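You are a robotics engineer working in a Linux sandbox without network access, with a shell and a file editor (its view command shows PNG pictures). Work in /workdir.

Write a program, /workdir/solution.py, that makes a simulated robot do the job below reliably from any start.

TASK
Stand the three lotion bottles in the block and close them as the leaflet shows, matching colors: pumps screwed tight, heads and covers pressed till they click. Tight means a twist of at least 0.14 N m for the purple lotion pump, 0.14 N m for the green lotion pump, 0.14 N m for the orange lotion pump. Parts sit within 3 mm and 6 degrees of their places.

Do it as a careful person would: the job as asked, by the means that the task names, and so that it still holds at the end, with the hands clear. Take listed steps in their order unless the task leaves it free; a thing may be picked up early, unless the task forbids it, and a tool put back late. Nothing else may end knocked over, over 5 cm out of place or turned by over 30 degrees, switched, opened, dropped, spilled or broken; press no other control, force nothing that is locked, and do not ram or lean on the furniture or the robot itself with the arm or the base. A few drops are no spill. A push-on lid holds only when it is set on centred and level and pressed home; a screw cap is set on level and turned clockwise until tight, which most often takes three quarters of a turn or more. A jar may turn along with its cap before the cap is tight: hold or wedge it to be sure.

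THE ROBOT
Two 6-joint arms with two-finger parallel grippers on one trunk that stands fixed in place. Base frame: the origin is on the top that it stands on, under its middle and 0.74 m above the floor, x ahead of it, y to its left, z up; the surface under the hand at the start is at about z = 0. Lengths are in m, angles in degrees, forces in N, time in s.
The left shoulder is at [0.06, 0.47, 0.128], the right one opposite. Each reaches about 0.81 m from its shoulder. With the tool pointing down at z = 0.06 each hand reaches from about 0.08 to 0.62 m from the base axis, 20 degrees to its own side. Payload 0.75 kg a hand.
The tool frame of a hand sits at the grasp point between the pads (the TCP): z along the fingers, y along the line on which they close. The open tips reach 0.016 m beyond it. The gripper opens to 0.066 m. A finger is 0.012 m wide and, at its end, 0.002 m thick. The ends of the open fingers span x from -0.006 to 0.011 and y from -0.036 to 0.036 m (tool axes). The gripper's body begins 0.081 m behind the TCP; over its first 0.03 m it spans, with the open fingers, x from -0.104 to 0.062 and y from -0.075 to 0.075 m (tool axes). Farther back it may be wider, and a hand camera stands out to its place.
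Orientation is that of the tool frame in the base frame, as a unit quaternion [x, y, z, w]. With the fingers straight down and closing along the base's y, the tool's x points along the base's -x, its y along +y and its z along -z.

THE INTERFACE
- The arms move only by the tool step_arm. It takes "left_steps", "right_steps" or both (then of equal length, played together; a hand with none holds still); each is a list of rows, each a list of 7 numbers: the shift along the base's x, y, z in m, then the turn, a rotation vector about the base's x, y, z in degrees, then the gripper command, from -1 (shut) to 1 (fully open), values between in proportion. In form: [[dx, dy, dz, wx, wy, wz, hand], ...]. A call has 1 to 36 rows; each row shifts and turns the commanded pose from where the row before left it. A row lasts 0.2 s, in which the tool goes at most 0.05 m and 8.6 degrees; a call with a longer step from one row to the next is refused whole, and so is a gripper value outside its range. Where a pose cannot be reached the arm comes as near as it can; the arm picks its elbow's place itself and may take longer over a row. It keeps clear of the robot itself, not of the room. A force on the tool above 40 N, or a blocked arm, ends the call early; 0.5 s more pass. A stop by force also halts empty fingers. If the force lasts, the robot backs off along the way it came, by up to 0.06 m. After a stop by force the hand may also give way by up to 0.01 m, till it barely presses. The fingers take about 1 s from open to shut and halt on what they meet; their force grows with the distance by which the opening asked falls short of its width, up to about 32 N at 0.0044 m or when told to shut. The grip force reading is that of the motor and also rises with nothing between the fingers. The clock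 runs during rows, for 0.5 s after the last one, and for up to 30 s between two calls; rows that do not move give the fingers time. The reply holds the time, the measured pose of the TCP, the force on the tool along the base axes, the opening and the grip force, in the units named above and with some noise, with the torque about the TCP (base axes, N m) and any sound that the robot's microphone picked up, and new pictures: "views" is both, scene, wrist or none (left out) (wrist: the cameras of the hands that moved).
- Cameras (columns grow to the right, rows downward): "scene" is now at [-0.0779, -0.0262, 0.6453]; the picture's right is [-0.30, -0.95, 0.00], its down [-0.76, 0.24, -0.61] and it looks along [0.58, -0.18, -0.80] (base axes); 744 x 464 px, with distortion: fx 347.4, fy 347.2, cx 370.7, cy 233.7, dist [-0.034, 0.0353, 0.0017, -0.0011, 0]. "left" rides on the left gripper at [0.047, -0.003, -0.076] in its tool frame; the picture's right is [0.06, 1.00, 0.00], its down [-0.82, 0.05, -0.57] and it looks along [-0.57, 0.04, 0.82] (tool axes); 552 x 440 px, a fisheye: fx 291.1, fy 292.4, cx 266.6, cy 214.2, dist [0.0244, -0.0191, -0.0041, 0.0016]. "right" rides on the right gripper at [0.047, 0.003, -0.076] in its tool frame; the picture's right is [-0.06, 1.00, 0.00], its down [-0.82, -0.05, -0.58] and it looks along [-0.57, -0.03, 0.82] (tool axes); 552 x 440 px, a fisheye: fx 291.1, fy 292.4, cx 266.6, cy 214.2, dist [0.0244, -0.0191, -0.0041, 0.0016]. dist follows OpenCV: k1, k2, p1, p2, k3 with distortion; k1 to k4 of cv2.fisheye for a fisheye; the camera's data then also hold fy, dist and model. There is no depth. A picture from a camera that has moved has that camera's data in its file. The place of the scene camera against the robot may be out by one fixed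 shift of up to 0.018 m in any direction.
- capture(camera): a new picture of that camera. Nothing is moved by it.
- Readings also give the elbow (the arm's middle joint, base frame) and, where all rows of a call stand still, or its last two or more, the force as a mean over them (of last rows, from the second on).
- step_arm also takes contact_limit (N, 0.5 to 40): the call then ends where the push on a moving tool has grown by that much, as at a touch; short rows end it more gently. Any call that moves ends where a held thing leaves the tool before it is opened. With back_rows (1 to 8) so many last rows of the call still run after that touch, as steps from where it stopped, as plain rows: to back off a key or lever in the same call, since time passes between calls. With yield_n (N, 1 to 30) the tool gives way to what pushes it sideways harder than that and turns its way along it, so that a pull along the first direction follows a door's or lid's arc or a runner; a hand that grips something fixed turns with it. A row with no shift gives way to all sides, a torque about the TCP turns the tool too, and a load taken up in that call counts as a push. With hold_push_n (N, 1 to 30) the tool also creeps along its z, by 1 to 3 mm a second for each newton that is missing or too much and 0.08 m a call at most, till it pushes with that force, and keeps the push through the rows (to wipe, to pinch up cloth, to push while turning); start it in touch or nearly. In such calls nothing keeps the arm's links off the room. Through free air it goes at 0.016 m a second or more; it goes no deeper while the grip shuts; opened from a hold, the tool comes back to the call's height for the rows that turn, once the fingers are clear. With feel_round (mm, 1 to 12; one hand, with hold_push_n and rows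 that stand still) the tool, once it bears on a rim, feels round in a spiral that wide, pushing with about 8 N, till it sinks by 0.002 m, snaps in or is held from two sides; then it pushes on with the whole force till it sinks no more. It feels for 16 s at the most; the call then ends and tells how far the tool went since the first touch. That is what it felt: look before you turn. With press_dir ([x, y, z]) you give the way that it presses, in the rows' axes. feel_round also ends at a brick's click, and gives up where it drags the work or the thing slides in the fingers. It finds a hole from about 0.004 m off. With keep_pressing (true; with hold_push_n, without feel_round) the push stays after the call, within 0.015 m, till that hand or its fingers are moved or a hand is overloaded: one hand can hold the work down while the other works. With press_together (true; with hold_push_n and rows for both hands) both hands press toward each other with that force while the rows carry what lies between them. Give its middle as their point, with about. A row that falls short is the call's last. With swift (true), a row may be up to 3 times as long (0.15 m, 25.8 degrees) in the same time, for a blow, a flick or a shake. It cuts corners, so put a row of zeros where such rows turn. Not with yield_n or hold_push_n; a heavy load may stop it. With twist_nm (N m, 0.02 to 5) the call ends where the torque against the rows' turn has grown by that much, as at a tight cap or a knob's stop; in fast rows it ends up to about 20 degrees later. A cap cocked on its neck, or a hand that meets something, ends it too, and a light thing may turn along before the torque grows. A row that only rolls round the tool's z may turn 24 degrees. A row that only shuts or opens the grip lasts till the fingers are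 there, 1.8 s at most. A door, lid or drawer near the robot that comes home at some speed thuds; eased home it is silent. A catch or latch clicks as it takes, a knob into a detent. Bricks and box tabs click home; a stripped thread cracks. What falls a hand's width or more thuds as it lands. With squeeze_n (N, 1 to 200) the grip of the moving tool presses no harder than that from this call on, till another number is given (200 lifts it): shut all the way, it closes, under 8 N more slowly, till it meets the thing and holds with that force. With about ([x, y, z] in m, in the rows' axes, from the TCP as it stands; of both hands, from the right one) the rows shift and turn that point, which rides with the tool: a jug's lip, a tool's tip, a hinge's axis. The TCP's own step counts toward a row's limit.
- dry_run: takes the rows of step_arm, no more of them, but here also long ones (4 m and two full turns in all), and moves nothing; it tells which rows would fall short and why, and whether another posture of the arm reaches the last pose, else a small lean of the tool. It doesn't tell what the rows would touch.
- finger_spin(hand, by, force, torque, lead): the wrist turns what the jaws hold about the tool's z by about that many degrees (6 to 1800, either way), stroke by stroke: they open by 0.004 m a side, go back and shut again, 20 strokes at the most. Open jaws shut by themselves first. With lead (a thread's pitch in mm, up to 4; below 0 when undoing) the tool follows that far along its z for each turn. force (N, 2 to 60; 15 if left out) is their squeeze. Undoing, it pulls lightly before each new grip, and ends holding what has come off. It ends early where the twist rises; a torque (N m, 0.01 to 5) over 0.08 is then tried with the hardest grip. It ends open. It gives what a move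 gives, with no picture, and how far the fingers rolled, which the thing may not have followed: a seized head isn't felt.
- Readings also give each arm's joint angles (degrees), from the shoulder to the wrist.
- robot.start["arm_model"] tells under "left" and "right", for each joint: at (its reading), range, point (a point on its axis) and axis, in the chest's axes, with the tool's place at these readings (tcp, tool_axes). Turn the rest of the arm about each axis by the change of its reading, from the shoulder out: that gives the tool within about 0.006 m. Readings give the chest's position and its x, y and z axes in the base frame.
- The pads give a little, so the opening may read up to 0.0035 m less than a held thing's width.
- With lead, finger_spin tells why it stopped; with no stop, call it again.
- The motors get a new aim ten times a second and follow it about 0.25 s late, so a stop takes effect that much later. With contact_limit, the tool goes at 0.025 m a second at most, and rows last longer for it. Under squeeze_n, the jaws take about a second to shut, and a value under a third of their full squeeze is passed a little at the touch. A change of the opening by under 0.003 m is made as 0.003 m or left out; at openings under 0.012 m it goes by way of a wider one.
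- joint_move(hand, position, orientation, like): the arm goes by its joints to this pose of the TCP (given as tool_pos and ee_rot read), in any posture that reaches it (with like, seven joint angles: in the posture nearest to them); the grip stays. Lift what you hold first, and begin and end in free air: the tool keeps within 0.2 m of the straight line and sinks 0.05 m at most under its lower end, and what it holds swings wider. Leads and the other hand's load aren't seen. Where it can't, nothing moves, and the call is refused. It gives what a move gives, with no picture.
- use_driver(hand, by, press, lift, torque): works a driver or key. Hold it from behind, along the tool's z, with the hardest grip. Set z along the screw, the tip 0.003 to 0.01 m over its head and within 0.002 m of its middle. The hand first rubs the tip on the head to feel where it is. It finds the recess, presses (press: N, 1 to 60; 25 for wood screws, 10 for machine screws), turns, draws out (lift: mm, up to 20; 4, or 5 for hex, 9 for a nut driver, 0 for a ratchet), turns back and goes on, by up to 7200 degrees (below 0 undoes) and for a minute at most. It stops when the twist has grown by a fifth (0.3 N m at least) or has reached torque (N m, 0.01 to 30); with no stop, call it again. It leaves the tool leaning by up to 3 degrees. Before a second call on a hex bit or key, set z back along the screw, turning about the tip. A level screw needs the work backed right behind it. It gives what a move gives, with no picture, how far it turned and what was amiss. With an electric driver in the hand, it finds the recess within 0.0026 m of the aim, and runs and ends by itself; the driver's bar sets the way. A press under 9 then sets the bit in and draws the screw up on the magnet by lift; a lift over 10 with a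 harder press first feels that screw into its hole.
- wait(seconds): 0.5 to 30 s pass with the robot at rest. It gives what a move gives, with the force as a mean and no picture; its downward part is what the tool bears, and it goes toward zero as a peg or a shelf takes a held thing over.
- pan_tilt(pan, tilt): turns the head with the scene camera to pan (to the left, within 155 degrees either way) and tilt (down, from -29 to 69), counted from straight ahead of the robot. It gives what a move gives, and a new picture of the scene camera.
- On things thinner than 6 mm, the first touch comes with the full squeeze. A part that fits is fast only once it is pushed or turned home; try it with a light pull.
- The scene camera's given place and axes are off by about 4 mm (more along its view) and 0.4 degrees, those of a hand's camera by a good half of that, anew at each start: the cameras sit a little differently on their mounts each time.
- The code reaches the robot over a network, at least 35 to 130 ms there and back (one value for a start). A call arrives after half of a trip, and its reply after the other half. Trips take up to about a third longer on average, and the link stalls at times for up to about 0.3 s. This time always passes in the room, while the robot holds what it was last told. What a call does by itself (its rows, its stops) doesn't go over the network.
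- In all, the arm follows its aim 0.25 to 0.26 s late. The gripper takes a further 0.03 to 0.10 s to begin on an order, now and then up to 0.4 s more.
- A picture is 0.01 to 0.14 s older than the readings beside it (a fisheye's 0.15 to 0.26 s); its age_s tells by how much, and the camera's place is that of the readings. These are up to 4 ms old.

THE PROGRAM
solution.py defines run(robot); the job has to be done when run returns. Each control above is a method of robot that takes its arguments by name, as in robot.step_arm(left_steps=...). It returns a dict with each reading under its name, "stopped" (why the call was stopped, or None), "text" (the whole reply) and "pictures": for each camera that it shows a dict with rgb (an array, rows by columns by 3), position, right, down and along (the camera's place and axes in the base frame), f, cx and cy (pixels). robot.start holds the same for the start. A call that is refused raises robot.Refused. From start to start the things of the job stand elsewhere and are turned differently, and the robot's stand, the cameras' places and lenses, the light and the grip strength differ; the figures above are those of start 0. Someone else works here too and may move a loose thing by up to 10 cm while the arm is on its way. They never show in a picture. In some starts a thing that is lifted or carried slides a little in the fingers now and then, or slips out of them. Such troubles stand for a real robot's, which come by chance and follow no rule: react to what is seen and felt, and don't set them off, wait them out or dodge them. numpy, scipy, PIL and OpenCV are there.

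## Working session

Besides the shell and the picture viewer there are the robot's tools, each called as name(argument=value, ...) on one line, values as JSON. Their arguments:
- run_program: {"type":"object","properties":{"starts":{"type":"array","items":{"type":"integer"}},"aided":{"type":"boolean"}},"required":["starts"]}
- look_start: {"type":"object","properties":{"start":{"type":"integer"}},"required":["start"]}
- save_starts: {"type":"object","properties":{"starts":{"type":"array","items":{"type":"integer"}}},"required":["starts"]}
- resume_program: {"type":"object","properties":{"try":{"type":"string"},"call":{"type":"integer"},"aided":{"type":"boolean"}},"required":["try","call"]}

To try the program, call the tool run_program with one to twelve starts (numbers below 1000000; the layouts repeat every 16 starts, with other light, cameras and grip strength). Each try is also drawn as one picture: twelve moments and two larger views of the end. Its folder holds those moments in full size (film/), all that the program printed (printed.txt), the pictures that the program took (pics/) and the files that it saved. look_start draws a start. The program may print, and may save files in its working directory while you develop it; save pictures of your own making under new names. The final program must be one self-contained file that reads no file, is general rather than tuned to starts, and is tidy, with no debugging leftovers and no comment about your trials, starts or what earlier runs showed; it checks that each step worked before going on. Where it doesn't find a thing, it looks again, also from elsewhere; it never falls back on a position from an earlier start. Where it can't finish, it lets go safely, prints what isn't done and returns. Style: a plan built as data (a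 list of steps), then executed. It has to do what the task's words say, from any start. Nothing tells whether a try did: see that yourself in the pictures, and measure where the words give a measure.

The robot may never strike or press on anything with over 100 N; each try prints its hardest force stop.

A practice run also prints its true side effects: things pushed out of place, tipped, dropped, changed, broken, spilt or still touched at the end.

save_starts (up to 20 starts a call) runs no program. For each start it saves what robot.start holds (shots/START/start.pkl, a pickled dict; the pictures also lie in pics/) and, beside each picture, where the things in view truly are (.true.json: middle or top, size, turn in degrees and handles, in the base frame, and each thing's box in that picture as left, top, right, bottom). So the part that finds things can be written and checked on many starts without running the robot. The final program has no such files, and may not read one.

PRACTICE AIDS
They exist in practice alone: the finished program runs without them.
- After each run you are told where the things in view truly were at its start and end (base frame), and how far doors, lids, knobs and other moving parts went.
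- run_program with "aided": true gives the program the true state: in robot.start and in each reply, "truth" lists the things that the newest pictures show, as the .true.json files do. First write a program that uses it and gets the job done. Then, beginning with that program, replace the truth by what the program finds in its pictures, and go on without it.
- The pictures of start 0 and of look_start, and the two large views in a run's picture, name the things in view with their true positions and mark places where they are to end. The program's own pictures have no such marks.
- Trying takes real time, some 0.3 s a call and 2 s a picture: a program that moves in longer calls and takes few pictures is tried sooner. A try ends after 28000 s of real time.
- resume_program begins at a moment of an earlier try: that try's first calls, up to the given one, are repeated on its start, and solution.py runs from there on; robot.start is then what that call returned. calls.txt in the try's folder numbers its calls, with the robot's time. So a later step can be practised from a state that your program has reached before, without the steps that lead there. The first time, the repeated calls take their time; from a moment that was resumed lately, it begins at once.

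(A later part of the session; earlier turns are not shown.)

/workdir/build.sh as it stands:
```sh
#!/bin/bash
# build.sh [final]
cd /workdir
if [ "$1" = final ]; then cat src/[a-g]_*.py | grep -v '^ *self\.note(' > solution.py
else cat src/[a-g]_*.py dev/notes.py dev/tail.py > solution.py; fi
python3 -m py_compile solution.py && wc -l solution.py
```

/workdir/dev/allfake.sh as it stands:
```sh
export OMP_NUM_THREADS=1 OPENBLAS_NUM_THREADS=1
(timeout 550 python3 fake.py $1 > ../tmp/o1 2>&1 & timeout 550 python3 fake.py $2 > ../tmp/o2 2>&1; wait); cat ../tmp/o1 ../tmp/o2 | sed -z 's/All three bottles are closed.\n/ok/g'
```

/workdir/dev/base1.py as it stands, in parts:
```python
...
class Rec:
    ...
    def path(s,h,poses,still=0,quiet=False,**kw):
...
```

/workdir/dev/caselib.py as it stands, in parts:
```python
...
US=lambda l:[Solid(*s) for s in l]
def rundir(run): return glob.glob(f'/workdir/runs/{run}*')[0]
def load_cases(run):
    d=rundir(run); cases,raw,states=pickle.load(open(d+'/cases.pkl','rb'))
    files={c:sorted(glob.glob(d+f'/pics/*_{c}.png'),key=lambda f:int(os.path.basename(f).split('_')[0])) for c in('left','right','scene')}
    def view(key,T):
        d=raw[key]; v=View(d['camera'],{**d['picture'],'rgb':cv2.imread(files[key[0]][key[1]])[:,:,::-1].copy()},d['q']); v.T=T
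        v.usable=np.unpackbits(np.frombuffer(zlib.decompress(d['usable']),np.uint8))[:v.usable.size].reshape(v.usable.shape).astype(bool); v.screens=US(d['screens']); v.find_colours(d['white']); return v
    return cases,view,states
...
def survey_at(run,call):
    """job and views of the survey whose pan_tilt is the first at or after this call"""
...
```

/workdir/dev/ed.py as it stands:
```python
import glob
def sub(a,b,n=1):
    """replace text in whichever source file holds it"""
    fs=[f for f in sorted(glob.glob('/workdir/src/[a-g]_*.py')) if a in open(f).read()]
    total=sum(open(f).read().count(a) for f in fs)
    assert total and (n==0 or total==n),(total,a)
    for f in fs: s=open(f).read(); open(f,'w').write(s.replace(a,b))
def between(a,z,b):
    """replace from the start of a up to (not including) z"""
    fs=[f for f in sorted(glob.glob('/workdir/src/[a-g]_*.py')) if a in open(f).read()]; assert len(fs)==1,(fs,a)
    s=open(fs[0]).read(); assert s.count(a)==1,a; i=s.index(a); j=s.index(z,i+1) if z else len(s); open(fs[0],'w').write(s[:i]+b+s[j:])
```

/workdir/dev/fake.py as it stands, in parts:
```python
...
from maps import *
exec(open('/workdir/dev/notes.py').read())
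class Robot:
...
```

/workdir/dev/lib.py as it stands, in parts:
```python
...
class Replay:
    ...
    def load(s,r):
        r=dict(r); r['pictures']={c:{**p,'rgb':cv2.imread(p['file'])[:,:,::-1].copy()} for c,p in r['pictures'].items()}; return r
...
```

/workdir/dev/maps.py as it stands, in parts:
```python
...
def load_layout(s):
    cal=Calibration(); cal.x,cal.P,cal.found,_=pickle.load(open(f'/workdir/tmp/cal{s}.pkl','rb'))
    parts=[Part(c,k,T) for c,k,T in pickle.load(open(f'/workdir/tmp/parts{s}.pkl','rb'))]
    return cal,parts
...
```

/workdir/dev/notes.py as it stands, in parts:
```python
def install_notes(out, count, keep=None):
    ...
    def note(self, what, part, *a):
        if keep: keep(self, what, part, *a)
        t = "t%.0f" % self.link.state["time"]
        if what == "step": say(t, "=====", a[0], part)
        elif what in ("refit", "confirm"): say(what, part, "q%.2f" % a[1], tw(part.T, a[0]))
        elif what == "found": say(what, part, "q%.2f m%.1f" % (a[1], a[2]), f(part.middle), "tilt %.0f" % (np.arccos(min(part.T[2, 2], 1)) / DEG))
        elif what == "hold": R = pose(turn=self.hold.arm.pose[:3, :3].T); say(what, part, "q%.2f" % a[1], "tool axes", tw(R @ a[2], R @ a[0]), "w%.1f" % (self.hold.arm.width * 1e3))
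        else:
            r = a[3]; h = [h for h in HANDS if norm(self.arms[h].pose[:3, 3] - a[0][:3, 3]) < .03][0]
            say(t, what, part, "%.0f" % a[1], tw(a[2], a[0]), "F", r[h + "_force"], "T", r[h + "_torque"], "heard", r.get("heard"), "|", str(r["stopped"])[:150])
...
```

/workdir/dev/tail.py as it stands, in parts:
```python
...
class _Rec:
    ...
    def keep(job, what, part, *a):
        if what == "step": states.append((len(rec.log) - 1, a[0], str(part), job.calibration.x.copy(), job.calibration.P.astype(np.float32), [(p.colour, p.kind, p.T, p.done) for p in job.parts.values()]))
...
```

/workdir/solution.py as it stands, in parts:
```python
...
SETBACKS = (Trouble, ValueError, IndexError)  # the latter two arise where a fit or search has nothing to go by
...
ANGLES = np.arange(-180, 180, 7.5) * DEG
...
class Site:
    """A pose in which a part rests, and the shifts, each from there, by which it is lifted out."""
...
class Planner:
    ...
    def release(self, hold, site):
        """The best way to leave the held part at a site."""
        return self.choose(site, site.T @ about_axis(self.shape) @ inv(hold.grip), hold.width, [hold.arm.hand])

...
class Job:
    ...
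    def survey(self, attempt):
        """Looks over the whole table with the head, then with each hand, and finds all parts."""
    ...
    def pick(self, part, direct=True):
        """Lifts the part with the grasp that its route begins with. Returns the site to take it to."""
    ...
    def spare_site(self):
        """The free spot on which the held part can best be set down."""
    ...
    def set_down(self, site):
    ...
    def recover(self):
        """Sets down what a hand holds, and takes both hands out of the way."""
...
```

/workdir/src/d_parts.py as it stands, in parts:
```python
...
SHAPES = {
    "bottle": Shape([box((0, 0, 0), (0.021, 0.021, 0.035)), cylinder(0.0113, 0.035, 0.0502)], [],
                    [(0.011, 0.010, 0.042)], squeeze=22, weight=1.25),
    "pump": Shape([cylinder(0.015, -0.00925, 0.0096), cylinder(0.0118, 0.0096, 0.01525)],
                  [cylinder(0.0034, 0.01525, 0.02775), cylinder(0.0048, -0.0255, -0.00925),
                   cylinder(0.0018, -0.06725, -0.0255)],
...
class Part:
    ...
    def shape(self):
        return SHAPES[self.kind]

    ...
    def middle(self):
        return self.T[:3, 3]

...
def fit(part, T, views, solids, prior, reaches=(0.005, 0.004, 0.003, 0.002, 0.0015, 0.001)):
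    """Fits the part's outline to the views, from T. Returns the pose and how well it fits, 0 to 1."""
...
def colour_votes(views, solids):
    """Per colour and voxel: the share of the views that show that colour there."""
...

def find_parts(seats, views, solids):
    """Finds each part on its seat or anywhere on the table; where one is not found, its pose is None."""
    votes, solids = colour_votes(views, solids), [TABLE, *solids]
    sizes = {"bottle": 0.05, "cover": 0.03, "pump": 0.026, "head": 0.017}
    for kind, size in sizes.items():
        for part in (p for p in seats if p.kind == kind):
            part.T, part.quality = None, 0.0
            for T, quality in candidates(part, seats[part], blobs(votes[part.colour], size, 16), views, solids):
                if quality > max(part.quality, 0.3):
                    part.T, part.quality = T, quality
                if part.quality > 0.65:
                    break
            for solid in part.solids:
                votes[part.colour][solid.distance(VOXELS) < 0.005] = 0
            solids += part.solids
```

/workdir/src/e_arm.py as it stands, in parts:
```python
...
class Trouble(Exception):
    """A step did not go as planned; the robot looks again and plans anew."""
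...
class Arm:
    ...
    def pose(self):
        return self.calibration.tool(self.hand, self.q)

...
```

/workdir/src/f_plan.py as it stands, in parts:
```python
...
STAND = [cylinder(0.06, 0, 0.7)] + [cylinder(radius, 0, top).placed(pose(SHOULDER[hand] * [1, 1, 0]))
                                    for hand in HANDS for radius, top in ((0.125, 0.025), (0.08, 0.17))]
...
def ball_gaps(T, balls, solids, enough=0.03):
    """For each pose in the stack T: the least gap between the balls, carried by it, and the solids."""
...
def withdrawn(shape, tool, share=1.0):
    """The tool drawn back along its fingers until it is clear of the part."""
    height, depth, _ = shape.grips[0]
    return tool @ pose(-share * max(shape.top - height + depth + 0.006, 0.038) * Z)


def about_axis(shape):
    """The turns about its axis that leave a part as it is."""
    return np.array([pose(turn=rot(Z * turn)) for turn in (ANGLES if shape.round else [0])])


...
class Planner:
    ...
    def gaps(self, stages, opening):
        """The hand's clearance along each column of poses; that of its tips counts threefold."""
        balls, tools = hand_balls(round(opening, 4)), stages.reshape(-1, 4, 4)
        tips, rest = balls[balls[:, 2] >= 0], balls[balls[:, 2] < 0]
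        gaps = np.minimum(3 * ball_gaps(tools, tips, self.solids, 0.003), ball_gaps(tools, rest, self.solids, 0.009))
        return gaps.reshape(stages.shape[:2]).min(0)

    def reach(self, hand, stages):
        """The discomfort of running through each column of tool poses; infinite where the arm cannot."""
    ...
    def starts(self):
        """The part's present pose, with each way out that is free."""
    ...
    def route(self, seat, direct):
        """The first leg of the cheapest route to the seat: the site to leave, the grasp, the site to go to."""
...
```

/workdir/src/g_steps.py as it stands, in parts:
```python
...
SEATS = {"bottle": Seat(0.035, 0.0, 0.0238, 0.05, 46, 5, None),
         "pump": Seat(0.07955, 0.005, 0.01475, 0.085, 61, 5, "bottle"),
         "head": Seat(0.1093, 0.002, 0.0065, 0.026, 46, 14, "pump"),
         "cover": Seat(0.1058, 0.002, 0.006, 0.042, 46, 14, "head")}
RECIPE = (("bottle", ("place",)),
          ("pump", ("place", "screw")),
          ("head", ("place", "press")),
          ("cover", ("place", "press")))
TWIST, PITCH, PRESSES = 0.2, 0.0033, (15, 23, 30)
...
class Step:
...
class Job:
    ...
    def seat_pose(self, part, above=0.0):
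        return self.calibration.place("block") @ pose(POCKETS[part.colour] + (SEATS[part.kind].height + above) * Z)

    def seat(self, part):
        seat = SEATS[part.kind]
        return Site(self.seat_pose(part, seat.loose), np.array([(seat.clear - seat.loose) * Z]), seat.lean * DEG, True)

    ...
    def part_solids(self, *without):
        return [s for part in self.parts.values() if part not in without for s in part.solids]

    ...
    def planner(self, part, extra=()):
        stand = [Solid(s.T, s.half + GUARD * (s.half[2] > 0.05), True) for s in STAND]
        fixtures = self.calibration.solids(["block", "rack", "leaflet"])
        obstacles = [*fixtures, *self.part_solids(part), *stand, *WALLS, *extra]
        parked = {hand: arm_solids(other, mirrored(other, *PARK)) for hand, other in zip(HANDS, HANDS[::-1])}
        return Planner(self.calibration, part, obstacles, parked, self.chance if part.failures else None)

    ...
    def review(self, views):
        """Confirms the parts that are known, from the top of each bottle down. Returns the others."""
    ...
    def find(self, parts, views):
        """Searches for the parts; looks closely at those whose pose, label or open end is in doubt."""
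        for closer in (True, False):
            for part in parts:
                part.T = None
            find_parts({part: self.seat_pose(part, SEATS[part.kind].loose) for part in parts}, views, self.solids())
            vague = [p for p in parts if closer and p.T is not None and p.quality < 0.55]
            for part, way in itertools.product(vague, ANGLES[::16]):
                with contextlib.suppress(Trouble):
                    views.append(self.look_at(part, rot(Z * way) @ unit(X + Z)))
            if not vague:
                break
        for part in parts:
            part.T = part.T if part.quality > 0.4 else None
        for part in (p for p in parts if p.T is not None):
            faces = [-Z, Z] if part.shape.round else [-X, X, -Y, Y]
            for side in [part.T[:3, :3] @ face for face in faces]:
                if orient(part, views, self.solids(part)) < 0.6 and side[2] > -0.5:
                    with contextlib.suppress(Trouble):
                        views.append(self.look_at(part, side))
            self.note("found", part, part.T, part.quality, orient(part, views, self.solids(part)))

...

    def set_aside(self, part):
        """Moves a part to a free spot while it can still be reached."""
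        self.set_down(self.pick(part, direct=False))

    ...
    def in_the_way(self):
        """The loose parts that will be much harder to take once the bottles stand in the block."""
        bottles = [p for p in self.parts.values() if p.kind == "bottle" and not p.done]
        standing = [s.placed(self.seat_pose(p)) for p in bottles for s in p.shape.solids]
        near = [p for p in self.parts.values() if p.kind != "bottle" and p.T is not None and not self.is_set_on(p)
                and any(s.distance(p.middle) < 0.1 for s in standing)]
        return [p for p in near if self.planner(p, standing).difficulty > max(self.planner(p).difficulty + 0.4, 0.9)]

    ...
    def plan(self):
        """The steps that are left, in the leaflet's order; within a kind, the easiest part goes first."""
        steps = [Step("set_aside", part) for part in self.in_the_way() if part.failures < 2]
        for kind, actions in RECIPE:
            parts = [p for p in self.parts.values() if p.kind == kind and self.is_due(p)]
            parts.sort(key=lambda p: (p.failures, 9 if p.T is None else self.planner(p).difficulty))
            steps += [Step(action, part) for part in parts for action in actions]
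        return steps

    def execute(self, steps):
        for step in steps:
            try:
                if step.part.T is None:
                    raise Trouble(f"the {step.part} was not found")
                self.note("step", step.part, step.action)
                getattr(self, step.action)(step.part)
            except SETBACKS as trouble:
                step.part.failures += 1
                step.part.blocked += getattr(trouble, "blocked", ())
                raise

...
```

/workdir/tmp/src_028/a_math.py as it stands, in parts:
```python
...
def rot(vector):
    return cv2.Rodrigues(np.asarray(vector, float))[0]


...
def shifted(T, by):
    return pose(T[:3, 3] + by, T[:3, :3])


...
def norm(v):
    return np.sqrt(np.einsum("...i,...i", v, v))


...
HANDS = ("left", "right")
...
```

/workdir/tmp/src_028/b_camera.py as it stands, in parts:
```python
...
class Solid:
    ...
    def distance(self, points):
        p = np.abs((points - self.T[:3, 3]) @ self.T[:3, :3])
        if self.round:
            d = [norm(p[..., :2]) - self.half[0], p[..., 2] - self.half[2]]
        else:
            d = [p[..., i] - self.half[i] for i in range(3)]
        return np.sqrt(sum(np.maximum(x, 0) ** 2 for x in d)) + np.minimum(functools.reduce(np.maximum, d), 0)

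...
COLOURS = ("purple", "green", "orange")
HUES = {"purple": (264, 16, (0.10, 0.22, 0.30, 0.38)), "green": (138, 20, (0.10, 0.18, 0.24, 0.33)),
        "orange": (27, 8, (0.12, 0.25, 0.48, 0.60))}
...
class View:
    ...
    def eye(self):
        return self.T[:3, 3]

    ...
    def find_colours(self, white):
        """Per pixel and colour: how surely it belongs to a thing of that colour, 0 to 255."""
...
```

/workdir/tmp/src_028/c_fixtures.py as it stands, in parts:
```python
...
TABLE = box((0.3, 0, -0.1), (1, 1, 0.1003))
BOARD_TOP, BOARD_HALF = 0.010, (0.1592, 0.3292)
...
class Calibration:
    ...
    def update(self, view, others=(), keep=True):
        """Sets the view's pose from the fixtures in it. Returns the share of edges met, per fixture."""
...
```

```bash
cd /workdir/dev && cat > t82.py <<'EOF'
"""t82.py RUN...: stored fits under other hue ranges"""
from caselib import *
import collections
OLD=dict(HUES)
VAR={'old':{}, 'a':{'green':(124,34,OLD['green'][2]),'purple':(272,24,OLD['purple'][2])},
     'b':{'green':(118,40,(0.08,0.15,0.20,0.28)),'purple':(278,30,OLD['purple'][2])}}
out=[]
for run in sys.argv[1:]:
    cases,view,states=load_cases(run); log=pickle.load(open(rundir(run)+'/log.pkl','rb'))
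    seen=set()
    for c in cases:
        if c['colour']=='orange' or (c['call'],c['colour'],c['kind']) in seen: continue
        seen.add((c['call'],c['colour'],c['kind']))
        p=Part(c['colour'],c['kind']); vs=[view(*k) for k in c['views']]; res={}
        for name,h in VAR.items():
            HUES.update(OLD); HUES.update(h)
            for v in vs: v.find_colours(v.white)
            a=((0.004,0.003,0.002,0.0012,0.0006),) if c['what']=='<genexpr>' else ()
            res[name]=fit(p,c['T'],vs,US(c['solids']),c['prior'],*a)
        HUES.update(OLD)
        out.append((run,c['call'],c['what'],c['colour'],c['kind'],res))
pickle.dump(out,open(f'/workdir/tmp/hue_{sys.argv[1]}.pkl','wb'))
EOF
export OMP_NUM_THREADS=1; (python3 t82.py 032_start136 032_start135 032_start130 032_start137 032_start128 032_start129 & python3 t82.py 032_start138 032_start139 032_start131 032_start132 032_start133 032_start134; wait)
cat > t83.py <<'EOF'
import pickle,glob,numpy as np,collections
out=sum((pickle.load(open(f,'rb')) for f in glob.glob('/workdir/tmp/hue_*.pkl')),[])
g=collections.defaultdict(list)
for r in out: g[r[3],r[4],r[2]].append(r)
for k,rs in sorted(g.items()):
    s='%-7s%-7s%-10s n%3d'%(*k,len(rs))
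    for name in rs[0][5]:
        q=np.array([r[5][name][1] for r in rs]); d=np.array([np.linalg.norm(r[5][name][0][:3,3]-r[5]['old'][0][:3,3])*1e3 for r in rs])
        s+=' | %s q %s'%(name,np.percentile(q,[0,10,50]).round(2))+(' d %s'%np.percentile(d,[50,95,100]).round(1) if name!='old' else '')
    print(s)
EOF
python3 t83.py
```

```text
green  bottle <genexpr>  n 26 | old q [0.3  0.4  0.56] | a q [0.3  0.39 0.56] d [0.  0.  0.1] | b q [0.36 0.42 0.64] d [0.  0.2 0.2]
green  bottle refit      n 38 | old q [0.   0.31 0.63] | a q [0.   0.31 0.63] d [0.  0.  0.1] | b q [0.   0.37 0.66] d [0.  0.2 0.3]
green  cover  <genexpr>  n 24 | old q [0.45 0.49 0.59] | a q [0.47 0.53 0.61] d [0.  0.1 0.1] | b q [0.55 0.6  0.67] d [0.1 0.1 0.1]
green  cover  refit      n 24 | old q [0.31 0.53 0.63] | a q [0.51 0.57 0.66] d [0.  0.1 0.2] | b q [0.54 0.61 0.73] d [0.  0.1 0.2]
green  head   <genexpr>  n 29 | old q [0.22 0.49 0.59] | a q [0.22 0.49 0.61] d [0. 0. 0.] | b q [0.27 0.58 0.66] d [0.  0.1 0.1]
green  head   refit      n 40 | old q [0.   0.23 0.63] | a q [0.   0.23 0.64] d [0. 0. 0.] | b q [0.   0.28 0.67] d [0.  0.1 0.1]
green  pump   <genexpr>  n 38 | old q [0.51 0.54 0.65] | a q [0.51 0.54 0.64] d [0.  0.1 0.4] | b q [0.53 0.57 0.68] d [0.  0.3 0.7]
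green  pump   refit      n 98 | old q [0.1  0.52 0.67] | a q [0.1  0.52 0.67] d [0.  0.  0.1] | b q [0.1  0.56 0.68] d [0.  0.2 0.6]
purple bottle <genexpr>  n 24 | old q [0.24 0.36 0.48] | a q [0.25 0.37 0.49] d [0.  0.  0.1] | b q [0.25 0.38 0.49] d [0.  0.1 0.2]
purple bottle refit      n 36 | old q [0.   0.41 0.58] | a q [0.   0.41 0.58] d [0. 0. 0.] | b q [0.   0.41 0.58] d [0. 0. 0.]
purple cover  <genexpr>  n 42 | old q [0.27 0.42 0.48] | a q [0.27 0.44 0.48] d [0.  0.1 0.1] | b q [0.27 0.44 0.49] d [0.  0.1 0.1]
purple cover  refit      n 42 | old q [0.42 0.5  0.59] | a q [0.44 0.51 0.59] d [0.  0.  0.1] | b q [0.46 0.52 0.6 ] d [0.  0.  0.2]
purple head   <genexpr>  n 24 | old q [0.4  0.44 0.59] | a q [0.4  0.44 0.59] d [0. 0. 0.] | b q [0.4  0.44 0.59] d [0. 0. 0.]
purple head   refit      n 37 | old q [0.   0.1  0.62] | a q [0.   0.1  0.62] d [0. 0. 0.] | b q [0.   0.1  0.62] d [0. 0. 0.]
purple pump   <genexpr>  n 32 | old q [0.39 0.47 0.65] | a q [0.39 0.47 0.65] d [0.  0.  0.1] | b q [0.39 0.47 0.65] d [0.  0.  0.1]
purple pump   refit      n 93 | old q [0.06 0.53 0.66] | a q [0.06 0.53 0.66] d [0. 0. 0.] | b q [0.06 0.53 0.66] d [0.  0.  0.1]
```

```bash
cd /workdir && for s in 135 138; do grep -B6 -A1 "trouble in execute" runs/032_start$s/dbg.txt | cut -c1-150; grep "found .* head" runs/032_start$s/dbg.txt; done; grep "trouble in" runs/032_start*/dbg.txt | grep -v 136 | cut -c1-140; for s in 128 129 130 131 132 133 134 135 136 137 138 139; do echo $s $(grep " found " runs/032_start$s/dbg.txt | head -12 | awk '{print substr($3,1,1) substr($4,1,1) $5}' | tr -d q); done
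```

```text
431    move [1.6 -0.2 -0.1][0.0 0.1 0.3] [-0.5, 0.2, -3.3]
431 t1053 ===== place green head
431 route green head left lean -1 w17 o35 c0.00  -> seat
432    travel left [253.3 230.5 69.4] [1.0 0.9 3.4][-0.7 0.0 0.3]
433    look 1 bl 122/139 bo 11/11 ra 5/6 stray [0.1 -0.1 0.1][-0.0 -0.0 -0.0]
433 refit green head q0.00 [0.0 0.0 0.0][0.0 0.0 0.0]
433    trouble in execute : the green head is not where it should be
434    move [-1.5 -0.1 -1.9][0.1 0.0 -0.4] [0.7, -0.3, -2.5]
51 found purple head q0.73 m1.0 [231.0 -19.6 19.3] tilt 0
57 found green head q0.77 m1.0 [252.0 233.9 19.3] tilt 1
63 found orange head q0.75 m1.0 [229.5 30.5 19.1] tilt 1
482 found green head q0.79 m1.0 [265.2 136.5 19.4] tilt 1
359 t996 ===== place purple head
359 route purple head left lean 7 w17 o35 c0.01  -> seat
361    travel right [300.0 -420.0 250.0] [0.6 2.1 -5.0][0.2 0.3 -0.1]
362    travel left [174.8 -77.6 69.6] [0.0 0.0 0.6][-0.6 0.1 0.1]
363    look 1 bl 69/77 bo 18/19 ra 18/24 stray [0.0 0.2 0.2][0.0 -0.0 -0.0]
363 refit purple head q0.00 [0.0 0.0 0.0][0.0 0.0 0.0]
363    trouble in execute : the purple head is not where it should be
364    move [-0.3 -0.6 2.9][-0.3 -0.2 0.1] [0.2, -0.9, -1.9]
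56 found purple head q0.67 m1.0 [176.4 -80.2 19.4] tilt 1
56 found green head q0.81 m1.0 [232.3 108.0 19.6] tilt 1
56 found orange head q0.67 m1.0 [264.0 245.6 19.3] tilt 1
407 found purple head q0.71 m1.0 [251.0 -130.1 19.3] tilt 0
runs/032_start128/dbg.txt:547    trouble in travel : the right arm has no free way
runs/032_start129/dbg.txt:597    trouble in travel : the right arm has no free way
runs/032_start130/dbg.txt:589    trouble in travel : the left arm has no free way
runs/032_start133/dbg.txt:554    trouble in travel : the left arm has no free way
runs/032_start135/dbg.txt:433    trouble in execute : the green head is not where it should be
runs/032_start138/dbg.txt:363    trouble in execute : the purple head is not where it should be
runs/032_start138/dbg.txt:379    trouble in travel : the left arm has no free way
runs/032_start138/dbg.txt:595    trouble in travel : the right arm has no free way
runs/032_start139/dbg.txt:577    trouble in travel : the left arm has no free way
128 pc0.70 ph0.68 pp0.83 pb0.62 gc0.75 gh0.77 gp0.80 gb0.68 oc0.77 oh0.74 op0.58 ob0.66
129 pc0.67 ph0.84 pp0.78 pb0.76 gc0.77 gh0.69 gp0.58 gb0.67 oc0.73 oh0.75 op0.78 ob0.74
130 pc0.64 ph0.63 pp0.74 pb0.66 gc0.74 gh0.77 gp0.58 gb0.65 oc0.76 oh0.71 op0.51 ob0.65
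131 pc0.77 ph0.66 pp0.85 pb0.65 gc0.73 gh0.78 gp0.74 gb0.74 oc0.71 oh0.68 op0.78 ob0.66
132 pc0.63 ph0.69 pp0.69 pb0.66 gc0.42 gh0.83 gp0.65 gb0.61 oc0.67 oh0.64 op0.74 ob0.60
133 pc0.60 ph0.69 pp0.68 pb0.72 gc0.79 gh0.78 gp0.82 gb0.64 oc0.61 oh0.65 op0.76 ob0.75
134 pc0.70 ph0.63 pp0.71 pb0.64 gc0.74 gh0.65 gp0.73 gb0.60 oc0.70 oh0.62 op0.63 ob0.61
135 pc0.66 ph0.73 pp0.80 pb0.67 gc0.81 gh0.77 gp0.77 gb0.70 oc0.76 oh0.75 op0.76 ob0.69
136 pc0.65 ph0.71 pp0.61 pb0.66 gh0.70 gb0.67 oc0.61 oh0.68 op0.70 ob0.66 gp0.63
137 pc0.72 ph0.69 pp0.77 pb0.80 gc0.76 gh0.80 gp0.80 gb0.70 oc0.70 oh0.78 op0.52 ob0.76
138 pc0.74 ph0.67 pp0.82 pb0.66 gc0.79 gh0.81 gp0.75 gb0.68 oc0.72 oh0.67 op0.52 ob0.66
139 pc0.66 ph0.74 pp0.81 pb0.64 gc0.73 gh0.78 gp0.73 gb0.68 oc0.88 oh0.72 op0.57 ob0.67
```

```bash
cd /workdir && cp -r src tmp/src_032 && cat > tmp/e1.py <<'EOF'
import sys; sys.path.insert(0,'/workdir/dev')
from ed import *
sub('''HUES = {"purple": (264, 16, (0.10, 0.22, 0.30, 0.38)), "green": (138, 20, (0.10, 0.18, 0.24, 0.33)),''',
    '''HUES = {"purple": (274, 26, (0.10, 0.22, 0.30, 0.38)), "green": (120, 38, (0.09, 0.16, 0.22, 0.30)),''')
between('def find_parts(', '            for T, quality in candidates', '''def find_parts(seats, views, solids):
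    """Finds each part on its seat or anywhere on the table, the clear cases first; the others keep no pose."""
    votes, solids = colour_votes(views, solids), [TABLE, *solids]
    sizes = {"bottle": 0.05, "cover": 0.03, "pump": 0.026, "head": 0.017}
    for part in seats:
        part.T, part.quality = None, 0.0
    for least, (kind, size) in itertools.product((0.5, 0.3), sizes.items()):
        for part in (p for p in seats if p.kind == kind and p.T is None):
''')
sub("if quality > max(part.quality, 0.3):", "if quality > max(part.quality, least):")
sub('''            for part in parts:
                part.T = None
            find_parts({part: self.seat_pose(part, SEATS[part.kind].loose) for part in parts}, views, self.solids())
''','''            find_parts(seats, views, self.solids(*parts))
''')
sub('''        for closer in (True, False):
''','''        seats = {part: self.seat_pose(part, SEATS[part.kind].loose) for part in parts}
        for closer in (True, False):
''')
sub("part.T = part.T if part.quality > 0.4 else None", "part.T = part.T if part.quality > 0.42 - 0.04 * part.failures else None")
EOF
python3 tmp/e1.py && ./build.sh && sed -n '/^def find_parts/,$p' src/d_parts.py && cat > dev/t84.py <<'EOF'
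"""t84.py RUN[:CALL]...: replay surveys' searches from scratch, compare with what the run found"""
from caselib import *
for a in sys.argv[1:]:
    run,call=(a+':0').split(':')[:2]; call=int(call); t0=time.time()
    j,views,truth=survey_at(run,call); states=pickle.load(open(rundir(run)+'/cases.pkl','rb'))[2]
    st=[s for s in states if s[0]>=views[-1].call]; was={(c,k):T for c,k,T,_ in st[0][5]} if st else {}
    lost=list(j.parts.values()) if call==0 else j.review(views)
    find_parts({x:j.seat_pose(x,SEATS[x.kind].loose) for x in lost},views,j.solids(*lost)); o=[]
    for x in lost:
        T=was.get((x.colour,x.kind)); d=None if T is None or x.T is None else norm(T[:3,3]-x.middle)*1e3
        o.append('%s%s %.2f'%(x.colour[0],x.kind[0],x.quality)+('' if d is not None and d<1.5 else ' !(%s %s)'%(d and round(d,1),x.T is not None and (x.middle*1e3).round())))
    print(a,*o,'%.0fs'%(time.time()-t0),flush=True)
EOF
cd dev; export OMP_NUM_THREADS=1; (python3 t84.py 032_start136 032_start136:331 032_start136:734 032_start132 032_start130 032_start137 032_start128 > ../tmp/o1 2>&1 & python3 t84.py 032_start138 032_start139 032_start131 032_start133 032_start134 032_start129 032_start135 > ../tmp/o2 2>&1; wait); cat ../tmp/o1 ../tmp/o2
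```

```text
2216 solution.py
def find_parts(seats, views, solids):
    """Finds each part on its seat or anywhere on the table, the clear cases first; the others keep no pose."""
    votes, solids = colour_votes(views, solids), [TABLE, *solids]
    sizes = {"bottle": 0.05, "cover": 0.03, "pump": 0.026, "head": 0.017}
    for part in seats:
        part.T, part.quality = None, 0.0
    for least, (kind, size) in itertools.product((0.5, 0.3), sizes.items()):
        for part in (p for p in seats if p.kind == kind and p.T is None):
            for T, quality in candidates(part, seats[part], blobs(votes[part.colour], size, 16), views, solids):
                if quality > max(part.quality, least):
                    part.T, part.quality = T, quality
                if part.quality > 0.65:
                    break
            for solid in part.solids:
                votes[part.colour][solid.distance(VOXELS) < 0.005] = 0
            solids += part.solids
032_start136 pb 0.66 gb 0.62 ob 0.65 pp 0.60 gp 0.64 !(None [333. -63.  25.]) op 0.63 ph 0.71 gh 0.68 oh 0.68 pc 0.60 gc 0.00 !(None False) oc 0.59 53s
032_start136:331 gc 0.55 !(None [ 568. -279.   17.]) gp 0.61 22s
032_start136:734 gc 0.56 !(None [ 568. -279.   16.]) 11s
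032_start132 pb 0.65 gb 0.65 ob 0.59 pp 0.69 gp 0.67 op 0.74 ph 0.66 gh 0.85 oh 0.64 pc 0.64 gc 0.61 oc 0.68 27s
032_start130 pb 0.67 gb 0.67 ob 0.68 pp 0.74 gp 0.60 op 0.51 ph 0.63 gh 0.71 oh 0.71 pc 0.67 gc 0.77 oc 0.76 41s
032_start137 pb 0.77 gb 0.72 ob 0.76 pp 0.77 gp 0.81 op 0.53 ph 0.68 gh 0.80 oh 0.77 pc 0.77 gc 0.82 oc 0.69 37s
032_start128 pb 0.62 gb 0.70 ob 0.65 pp 0.83 gp 0.82 op 0.57 ph 0.67 gh 0.82 oh 0.73 pc 0.77 gc 0.81 oc 0.77 20s
032_start138 pb 0.67 gb 0.69 ob 0.66 pp 0.81 gp 0.77 op 0.52 ph 0.67 gh 0.85 oh 0.67 pc 0.74 gc 0.84 oc 0.71 31s
032_start139 pb 0.64 gb 0.69 ob 0.66 pp 0.81 gp 0.74 op 0.56 ph 0.73 gh 0.82 oh 0.71 pc 0.73 gc 0.77 oc 0.88 22s
032_start131 pb 0.65 gb 0.73 ob 0.66 pp 0.85 gp 0.75 op 0.77 ph 0.66 gh 0.78 oh 0.67 pc 0.76 gc 0.79 oc 0.70 16s
032_start133 pb 0.68 gb 0.66 ob 0.62 pp 0.69 gp 0.83 op 0.75 ph 0.68 gh 0.77 oh 0.64 pc 0.68 gc 0.82 oc 0.60 21s
032_start134 pb 0.63 gb 0.62 ob 0.61 pp 0.71 gp 0.74 op 0.63 ph 0.63 gh 0.70 oh 0.61 pc 0.71 gc 0.77 oc 0.70 32s
032_start129 pb 0.72 gb 0.68 ob 0.78 pp 0.78 gp 0.59 op 0.77 ph 0.84 gh 0.71 oh 0.75 pc 0.69 gc 0.81 oc 0.73 19s
032_start135 pb 0.62 gb 0.74 ob 0.68 pp 0.80 gp 0.80 op 0.75 ph 0.73 gh 0.81 oh 0.74 pc 0.67 gc 0.82 oc 0.74 17s
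```

```bash
cd /workdir && cat > tmp/e1.py <<'EOF'
import sys; sys.path.insert(0,'/workdir/dev')
from ed import *
sub('''RECIPE = (("bottle", ("place",)),
          ("pump", ("place", "screw")),
          ("head", ("place", "press")),
          ("cover", ("place", "press")))''','''RECIPE = (("bottle", ("locate", "place")),
          ("pump", ("locate", "place", "screw")),
          ("head", ("locate", "place", "press")),
          ("cover", ("locate", "place", "press")))''')
sub('''    def set_aside(self, part):''','''    @staticmethod
    def locate(part):
        if part.T is None:
            raise Trouble(f"the {part} was not found")

    def set_aside(self, part):''')
sub('''                if step.part.T is None:
                    raise Trouble(f"the {step.part} was not found")
''','')
sub('''        steps = [Step("set_aside", part) for part in self.in_the_way() if part.failures < 2]
''','''        steps = [Step("locate", part) for part in self.parts.values() if part.T is None and not part.failures]
        steps += [Step("set_aside", part) for part in self.in_the_way() if part.failures < 2]
''')
EOF
python3 tmp/e1.py && python3 - <<'EOF'
s=open('/workdir/dev/notes.py').read()
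s=s.replace('''        if keep: keep(self, what, part, *a)''','''        if what == "step" and a[0] == "locate": return
        if keep: keep(self, what, part, *a)''')
open('/workdir/dev/notes.py','w').write(s)
EOF
./build.sh; cat dev/maps.py | head -40; cat > dev/t85.py <<'EOF'
"""t85.py SEED N: can a part that was moved by up to 10 cm when it is due still be taken?"""
from maps import *
Job.note=lambda *a,**k:None
class R:
    class Refused(Exception): pass
    start={}
rng=np.random.default_rng(int(sys.argv[1])); out=[]; t0=time.time()
L={n:load_layout(n) for n in range(16)}
while time.time()-t0<float(sys.argv[2]):
    n=rng.integers(16); cal,parts=L[n]; j=Job(R); j.calibration=cal
    for p in parts: j.parts[p.colour,p.kind].T=p.T.copy()
    kinds=list(SHAPES); kind=kinds[rng.integers(4)]; colour=COLOURS[rng.integers(3)]; p=j.parts[colour,kind]
    if p.middle[2]>.06: continue
    for o in j.parts.values():
        if kinds.index(o.kind)<kinds.index(kind) or (o.kind==kind and o is not p and rng.random()<.5): o.T,o.done=j.seat_pose(o),True
    board=cal.solids(['board'])[0]; on=lambda x: board.distance(x*[1,1,0]+.005*Z)<0
    T=shifted(p.T,rot(Z*rng.uniform(0,6.28))@X*rng.uniform(.05,.1)); T=shifted(T,Z*BOARD_TOP*(float(on(T[:3,3]))-float(on(p.middle)))); 
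    if abs(board.distance(T[:3,3]*[1,1,0]+.005*Z))<.004: continue
    p.T=T; pl=j.planner(p); real=[*cal.solids(['block','rack','leaflet']),*j.part_solids(p),*STAND]
    gap=ball_gaps(T[None],p.shape.balls,real,.06)[0]
    if gap<.004: continue
    try: r=pl.route(j.seat(p),True); res='%.2f'%r[1].cost
    except Trouble as e: res='FAIL '+str(e)[:12]
    out.append((n,colour,kind,T,gap,res)); 
pickle.dump(out,open(f'/workdir/tmp/moved{sys.argv[1]}.pkl','wb'))
EOF
cd dev; export OMP_NUM_THREADS=1 OPENBLAS_NUM_THREADS=1; (python3 t85.py 1 400 & python3 t85.py 2 400; wait); cat > t86.py <<'EOF'
import pickle,glob,numpy as np
out=sum((pickle.load(open(f,'rb')) for f in glob.glob('/workdir/tmp/moved*.pkl')),[])
for kind in ('bottle','pump','head','cover'):
    rs=[r for r in out if r[2]==kind]; print(kind,len(rs),'fail',sum('FAIL' in r[5] for r in rs),'hard',sum('FAIL' not in r[5] and float(r[5])>1.5 for r in rs))
    for r in rs:
        if 'FAIL' in r[5]: print('   ',r[0],r[1],(r[3][:3,3]*1e3).round(),r[3][:3,2].round(1),'gap %.0f'%(r[4]*1e3),r[5])
EOF
python3 t86.py
```

```text
2221 solution.py
from lib import *
def load_layout(s):
    cal=Calibration(); cal.x,cal.P,cal.found,_=pickle.load(open(f'/workdir/tmp/cal{s}.pkl','rb'))
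    parts=[Part(c,k,T) for c,k,T in pickle.load(open(f'/workdir/tmp/parts{s}.pkl','rb'))]
    return cal,parts
BGR={'purple':(200,60,160),'green':(60,170,60),'orange':(30,140,255)}
def draw(cal,parts,k=420,title=''):
    W,H=int(1.0*k),int(.72*k); img=np.full((H,W,3),255,np.uint8)
    px=lambda P:np.c_[(0.5-P[:,1])*k,(0.66-P[:,0])*k]
    def sol(s,c,fill=False):
        if s.round: P=np.array([[s.half[0]*np.cos(a),s.half[0]*np.sin(a),z*s.half[2]] for a in np.arange(12)*np.pi/6 for z in(-1,1)])
        else: P=np.array(list(itertools.product((-1,1),repeat=3)))*s.half
        h=cv2.convexHull((px(carry(s.T,P))*8).astype(np.int32))
        cv2.fillConvexPoly(img,h,c,cv2.LINE_AA,3) if fill else cv2.polylines(img,[h],True,c,1,cv2.LINE_AA,3)
    for s in cal.solids()+STAND: sol(s,(120,120,120))
    for p in parts:
        for s in p.solids: sol(s,BGR[p.colour],not p.upright)
    text(img,title); return img
if __name__=='__main__':
    ims=[draw(*load_layout(s),title=s) for s in range(16)]
    sheet([ims[i:i+4] for i in range(0,16,4)])
bottle 236 fail 0 hard 0
pump 145 fail 1 hard 2
    8 orange [492. -33.  15.] [ 0. -1. -0.] gap 13 FAIL no hand can 
head 325 fail 4 hard 4
    11 purple [ 73. -18.   9.] [-0. -0.  1.] gap 6 FAIL no hand can 
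    15 purple [ 80. -31.   8.] [-0. -0.  1.] gap 17 FAIL no hand can 
    10 purple [155. -24.  10.] [-0. -0.  1.] gap 60 FAIL no hand can 
    15 purple [81.  6.  8.] [-0. -0.  1.] gap 13 FAIL no hand can 
cover 325 fail 0 hard 3
```

```bash
cd /workdir && cat > dev/t87.py <<'EOF'
from maps import *
Job.note=lambda *a,**k:None
class R:
    class Refused(Exception): pass
    start={}
out=sum((pickle.load(open(f,'rb')) for f in glob.glob('/workdir/tmp/moved*.pkl')),[])
for n,colour,kind,T,gap,res in out:
    if 'FAIL' not in res: continue
    cal,parts=load_layout(n); j=Job(R); j.calibration=cal
    for p in parts: j.parts[p.colour,p.kind].T=p.T.copy()
    kinds=list(SHAPES); p=j.parts[colour,kind]
    for o in j.parts.values():
        if kinds.index(o.kind)<kinds.index(kind): o.T,o.done=j.seat_pose(o),True
    p.T=T; pl=j.planner(p); print(n,p,(T[:3,3]*1e3).round(),'board dist %.1f'%(1e3*pl.board.distance(T[:3,3]*[1,1,0]+.005*Z)),'difficulty',pl.difficulty)
    site=pl.starts()[0]; tools=(site.T@about_axis(p.shape)[::2]@pl.holds[pl.main][:,None]).reshape(-1,4,4)
    tools=tools[(-tools[:,2,2]>.5)]
    st=np.array([withdrawn(p.shape,tools),tools,tools+pose(site.way_out[-1])-np.eye(4)])
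    print('   tools',len(tools),'reachable',[int(np.isfinite(pl.reach(h,st)).sum()) for h in HANDS],'best gap %.1f'%(1e3*pl.gaps(st[:2],pl.widths[0]+.007).max()))
EOF
cd dev && OMP_NUM_THREADS=1 python3 t87.py
```

```text
11 purple head [ 73. -18.   9.] board dist 98.4 difficulty 9
   tools 384 reachable [107, 133] best gap -38.4
8 orange pump [492. -33.  15.] board dist 5.2 difficulty 9
   tools 204 reachable [44, 64] best gap -4.7
15 purple head [ 80. -31.   8.] board dist 86.3 difficulty 9
   tools 384 reachable [92, 156] best gap -9.1
10 purple head [155. -24.  10.] board dist 4.6 difficulty 9
   tools 384 reachable [182, 230] best gap -3.3
15 purple head [81.  6.  8.] board dist 85.2 difficulty 9
   tools 384 reachable [124, 123] best gap -22.2
```

```bash
cd /workdir && cat > dev/onwood.py <<'EOF'


# ---- dev only: first scatters some parts onto the wood, forgets them, then does the job
_work = Job.work
def _scatter_work(self):
    self.survey(0)
    board = self.calibration.solids(["board"])[0]
    y0 = board.T[1, 3]
    for key, spots in ((("orange", "cover"), [(0.45, -0.42), (0.5, -0.38), (0.55, -0.33)]),
                       (("orange", "head"), [(0.54, y0 - 0.22), (0.55, y0 - 0.3), (0.53, y0 + 0.25)]),
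                       (("green", "head"), [(0.53, y0 + 0.2), (0.53, y0 + 0.25)]),
                       (("orange", "bottle"), [(0.45, y0 + 0.34), (0.52, y0 + 0.3)])):
        part = self.parts[key]
        try:
            if part.T is None or not part.upright:
                continue
            planner = self.planner(part)
            sites = [Site(pose((*xy, part.shape.half[2] + 0.0004), rot(Z * turn)), np.array([0.035 * Z]))
                     for xy in spots for turn in (ANGLES[::6] if key[1] == "bottle" else [0])]
            sites = [s for s in sites if ball_gaps(s.T[None], part.shape.balls, planner.obstacles + [board])[0] > 0.02]
            self.pick(part)
            costs = [self.planner(part).release(self.hold, s).cost for s in sites] + [np.inf]
            self.set_down(sites[np.argmin(costs)] if np.isfinite(min(costs)) else self.spare_site())
            print("scattered", part, (part.middle * 1e3).round())
        except SETBACKS as trouble:
            print("scatter:", part, trouble)
            self.recover()
    for key in self.parts:
        self.parts[key] = Part(*key)
    _work(self)
Job.work = _scatter_work
EOF
./build.sh && cat dev/onwood.py >> solution.py && python3 -m py_compile solution.py && cd dev && bash allfake.sh "0 8" "2 11" | cut -c1-200
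```

```text
2221 solution.py
0 ok   cpu 23 t 784 calls 327 legs 14 [] max cost 0.62
8 ok   cpu 39 t 919 calls 383 legs 18 [' set_aside green pump'] max cost 2.16
2 ok   cpu 23 t 813 calls 343 legs 15 [' set_aside green pump'] max cost 0.41
11 ok   cpu 17 t 833 calls 358 legs 14 [' set_aside green pump'] max cost 0.61
```

run_program(starts=[136,132,141], aided=true)

```text
start 136: the program ran to its end; ended at 2541 s after 986 calls; force stops 0; side effects: none; picture: runs/033_start136/film.png
truly, at the start (base frame, m): capping block middle [0.346, 0.09, 0.027], turned -90.0 degrees; purple lotion bottle middle [0.455, 0.192, 0.053], turned -22.0 degrees; green lotion bottle middle [0.107, 0.226, 0.021], turned 40.0 degrees; orange lotion bottle middle [0.414, 0.291, 0.053], turned 38.0 degrees; purple lotion pump middle [0.214, -0.25, 0.016], turned 31.0 degrees; purple pump head middle [0.264, 0.001, 0.019], turned 37.0 degrees; purple pump cover middle [0.328, -0.27, 0.015], turned 1.0 degrees; green lotion pump middle [0.314, -0.075, 0.025], turned 133.0 degrees; green pump head middle [0.141, 0.205, 0.009], turned -75.0 degrees; green pump cover middle [0.519, -0.206, 0.015], turned -97.0 degrees; orange lotion pump middle [0.421, 0.017, 0.025], turned -179.0 degrees; orange pump head middle [0.249, -0.044, 0.019], turned 34.0 degrees; orange pump cover middle [0.186, -0.071, 0.028], turned 52.0 degrees; white prep board middle [0.326, 0.09, 0.005], turned -90.0 degrees; pump rack middle [0.336, -0.11, 0.043], turned -90.0 degrees; capping leaflet middle [0.602, 0.099, 0.133], turned -90.0 degrees
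truly, at the end (base frame, m): capping block middle [0.347, 0.089, 0.027], turned -90.0 degrees; purple lotion bottle middle [0.355, 0.174, 0.063], turned -90.0 degrees; green lotion bottle middle [0.355, 0.089, 0.063], turned -90.0 degrees; orange lotion bottle middle [0.355, 0.005, 0.063], turned -91.0 degrees; purple lotion pump middle [0.355, 0.174, 0.081], turned -122.0 degrees; purple pump cover middle [0.355, 0.174, 0.127], turned 110.0 degrees; green lotion pump middle [0.355, 0.089, 0.081], turned -177.0 degrees; green pump cover middle [0.355, 0.089, 0.127], turned 136.0 degrees; orange lotion pump middle [0.355, 0.005, 0.081], turned -75.0 degrees; orange pump cover middle [0.355, 0.005, 0.127], turned 70.0 degrees; guest towel middle [0.297, -0.402, 0.019], its own corners [[0.241, -0.293, 0.003], [0.225, -0.43, 0.021], [0.186, -0.512, 0.007], [0.318, -0.305, 0.036]], 33% lying open; pump rack middle [0.336, -0.11, 0.043], turned -90.0 degrees; white prep board middle [0.326, 0.09, 0.005], turned -90.0 degrees
scattered orange cover [230. 200.  28.]
scattered orange head [528. 340.   9.]
scattered green head [209.  53.  19.]
scattered orange bottle [242. 118.  45.]
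Looking again: the purple cover is not where it should be.
Looking again: the purple cover does not go in.
All three bottles are closed.
cpu 187 calls 987

start 132: the program ran to its end; ended at 1720 s after 683 calls; force stops 0; side effects: none; picture: runs/033_start132/film.png
truly, at the start (base frame, m): capping block middle [0.346, 0.09, 0.027], turned -90.0 degrees; purple lotion bottle middle [0.339, 0.285, 0.053], turned 150.0 degrees; green lotion bottle middle [0.221, 0.243, 0.053], turned -113.0 degrees; orange lotion bottle middle [0.451, 0.047, 0.053], turned -35.0 degrees; purple lotion pump middle [0.153, -0.118, 0.016], turned -34.0 degrees; purple pump head middle [0.224, 0.113, 0.019], turned 29.0 degrees; purple pump cover middle [0.392, -0.219, 0.027], turned -109.0 degrees; green lotion pump middle [0.45, -0.068, 0.025], turned -167.0 degrees; green pump head middle [0.189, 0.321, 0.019], turned -80.0 degrees; green pump cover middle [0.519, -0.186, 0.015], turned -92.0 degrees; orange lotion pump middle [0.438, 0.169, 0.025], turned -112.0 degrees; orange pump head middle [0.273, -0.05, 0.019], turned 84.0 degrees; orange pump cover middle [0.215, -0.197, 0.028], turned -76.0 degrees; white prep board middle [0.326, 0.09, 0.005], turned -90.0 degrees; pump rack middle [0.336, -0.11, 0.043], turned -90.0 degrees; guest towel middle [0.296, -0.403, 0.019], its own corners [[0.24, -0.294, 0.003], [0.224, -0.432, 0.019], [0.186, -0.512, 0.007], [0.314, -0.306, 0.05]], 33% lying open
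truly, at the end (base frame, m): capping block middle [0.346, 0.09, 0.027], turned -90.0 degrees; purple lotion bottle middle [0.355, 0.174, 0.063], turned -90.0 degrees; green lotion bottle middle [0.355, 0.09, 0.063], turned -89.0 degrees; orange lotion bottle middle [0.355, 0.005, 0.063], turned -90.0 degrees; purple lotion pump middle [0.355, 0.174, 0.081], turned 30.0 degrees; purple pump cover middle [0.355, 0.174, 0.127], turned -34.0 degrees; green lotion pump middle [0.355, 0.09, 0.081], turned 25.0 degrees; green pump cover middle [0.355, 0.09, 0.127], turned -147.0 degrees; orange lotion pump middle [0.355, 0.005, 0.081], turned -65.0 degrees; orange pump cover middle [0.355, 0.005, 0.127], turned -76.0 degrees; guest towel middle [0.296, -0.403, 0.019], its own corners [[0.24, -0.294, 0.003], [0.224, -0.432, 0.019], [0.186, -0.512, 0.007], [0.314, -0.306, 0.05]], 33% lying open; pump rack middle [0.336, -0.11, 0.043], turned -90.0 degrees; white prep board middle [0.326, 0.09, 0.005], turned -90.0 degrees
scatter: orange cover the orange cover is not where it should be
scattered orange head [220.   1.  19.]
scattered green head [131. 200.   9.]
scattered orange bottle [131.  80.  35.]
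All three bottles are closed.
cpu 110 calls 684

start 141: the program ran to its end; ended at 1912 s after 681 calls; force stops 0; side effects: none; picture: runs/033_start141/film.png
truly, at the start (base frame, m): capping block middle [0.316, 0.075, 0.027], turned -89.0 degrees; purple lotion bottle middle [0.433, 0.201, 0.053], turned 82.0 degrees; green lotion bottle middle [0.226, 0.248, 0.053], turned 79.0 degrees; orange lotion bottle middle [0.337, 0.264, 0.053], turned -160.0 degrees; purple lotion pump middle [0.168, -0.184, 0.025], turned -129.0 degrees; purple pump head middle [0.23, 0.074, 0.019], turned 78.0 degrees; purple pump cover middle [0.448, -0.219, 0.027], turned 76.0 degrees; green lotion pump middle [0.407, 0.057, 0.025], turned -169.0 degrees; green pump head middle [0.179, 0.324, 0.019], turned -148.0 degrees; green pump cover middle [0.311, -0.227, 0.028], turned -104.0 degrees; orange lotion pump middle [0.336, -0.11, 0.066], turned -90.0 degrees; orange pump head middle [0.195, -0.017, 0.019], turned 73.0 degrees; orange pump cover middle [0.176, -0.294, 0.018], turned 4.0 degrees; white prep board middle [0.326, 0.09, 0.005], turned -90.0 degrees; guest towel middle [0.296, -0.403, 0.019], its own corners [[0.24, -0.294, 0.003], [0.224, -0.432, 0.019], [0.186, -0.512, 0.007], [0.314, -0.306, 0.05]], 33% lying open; pump rack middle [0.336, -0.11, 0.043], turned -90.0 degrees
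truly, at the end (base frame, m): capping block middle [0.317, 0.075, 0.027], turned -89.0 degrees; purple lotion bottle middle [0.324, 0.16, 0.063], turned -89.0 degrees; green lotion bottle middle [0.326, 0.075, 0.063], turned -89.0 degrees; orange lotion bottle middle [0.327, -0.009, 0.063], turned -89.0 degrees; purple lotion pump middle [0.324, 0.16, 0.081], turned 73.0 degrees; purple pump cover middle [0.325, 0.16, 0.127], turned 6.0 degrees; green lotion pump middle [0.326, 0.075, 0.081], turned 21.0 degrees; green pump cover middle [0.326, 0.075, 0.127], turned -112.0 degrees; orange lotion pump middle [0.327, -0.009, 0.081], turned 76.0 degrees; orange pump cover middle [0.327, -0.009, 0.127], turned -102.0 degrees; guest towel middle [0.296, -0.403, 0.019], its own corners [[0.24, -0.294, 0.003], [0.224, -0.432, 0.019], [0.186, -0.512, 0.007], [0.312, -0.306, 0.043]], 33% lying open; pump rack middle [0.337, -0.11, 0.043], turned -90.0 degrees; white prep board middle [0.327, 0.09, 0.005], turned -90.0 degrees
scatter: orange cover the orange cover is not where it should be
scattered orange head [ 550. -210.    9.]
scattered green head [532. 339.   9.]
scattered orange bottle [201. 159.  45.]
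All three bottles are closed.
cpu 210 calls 682
```

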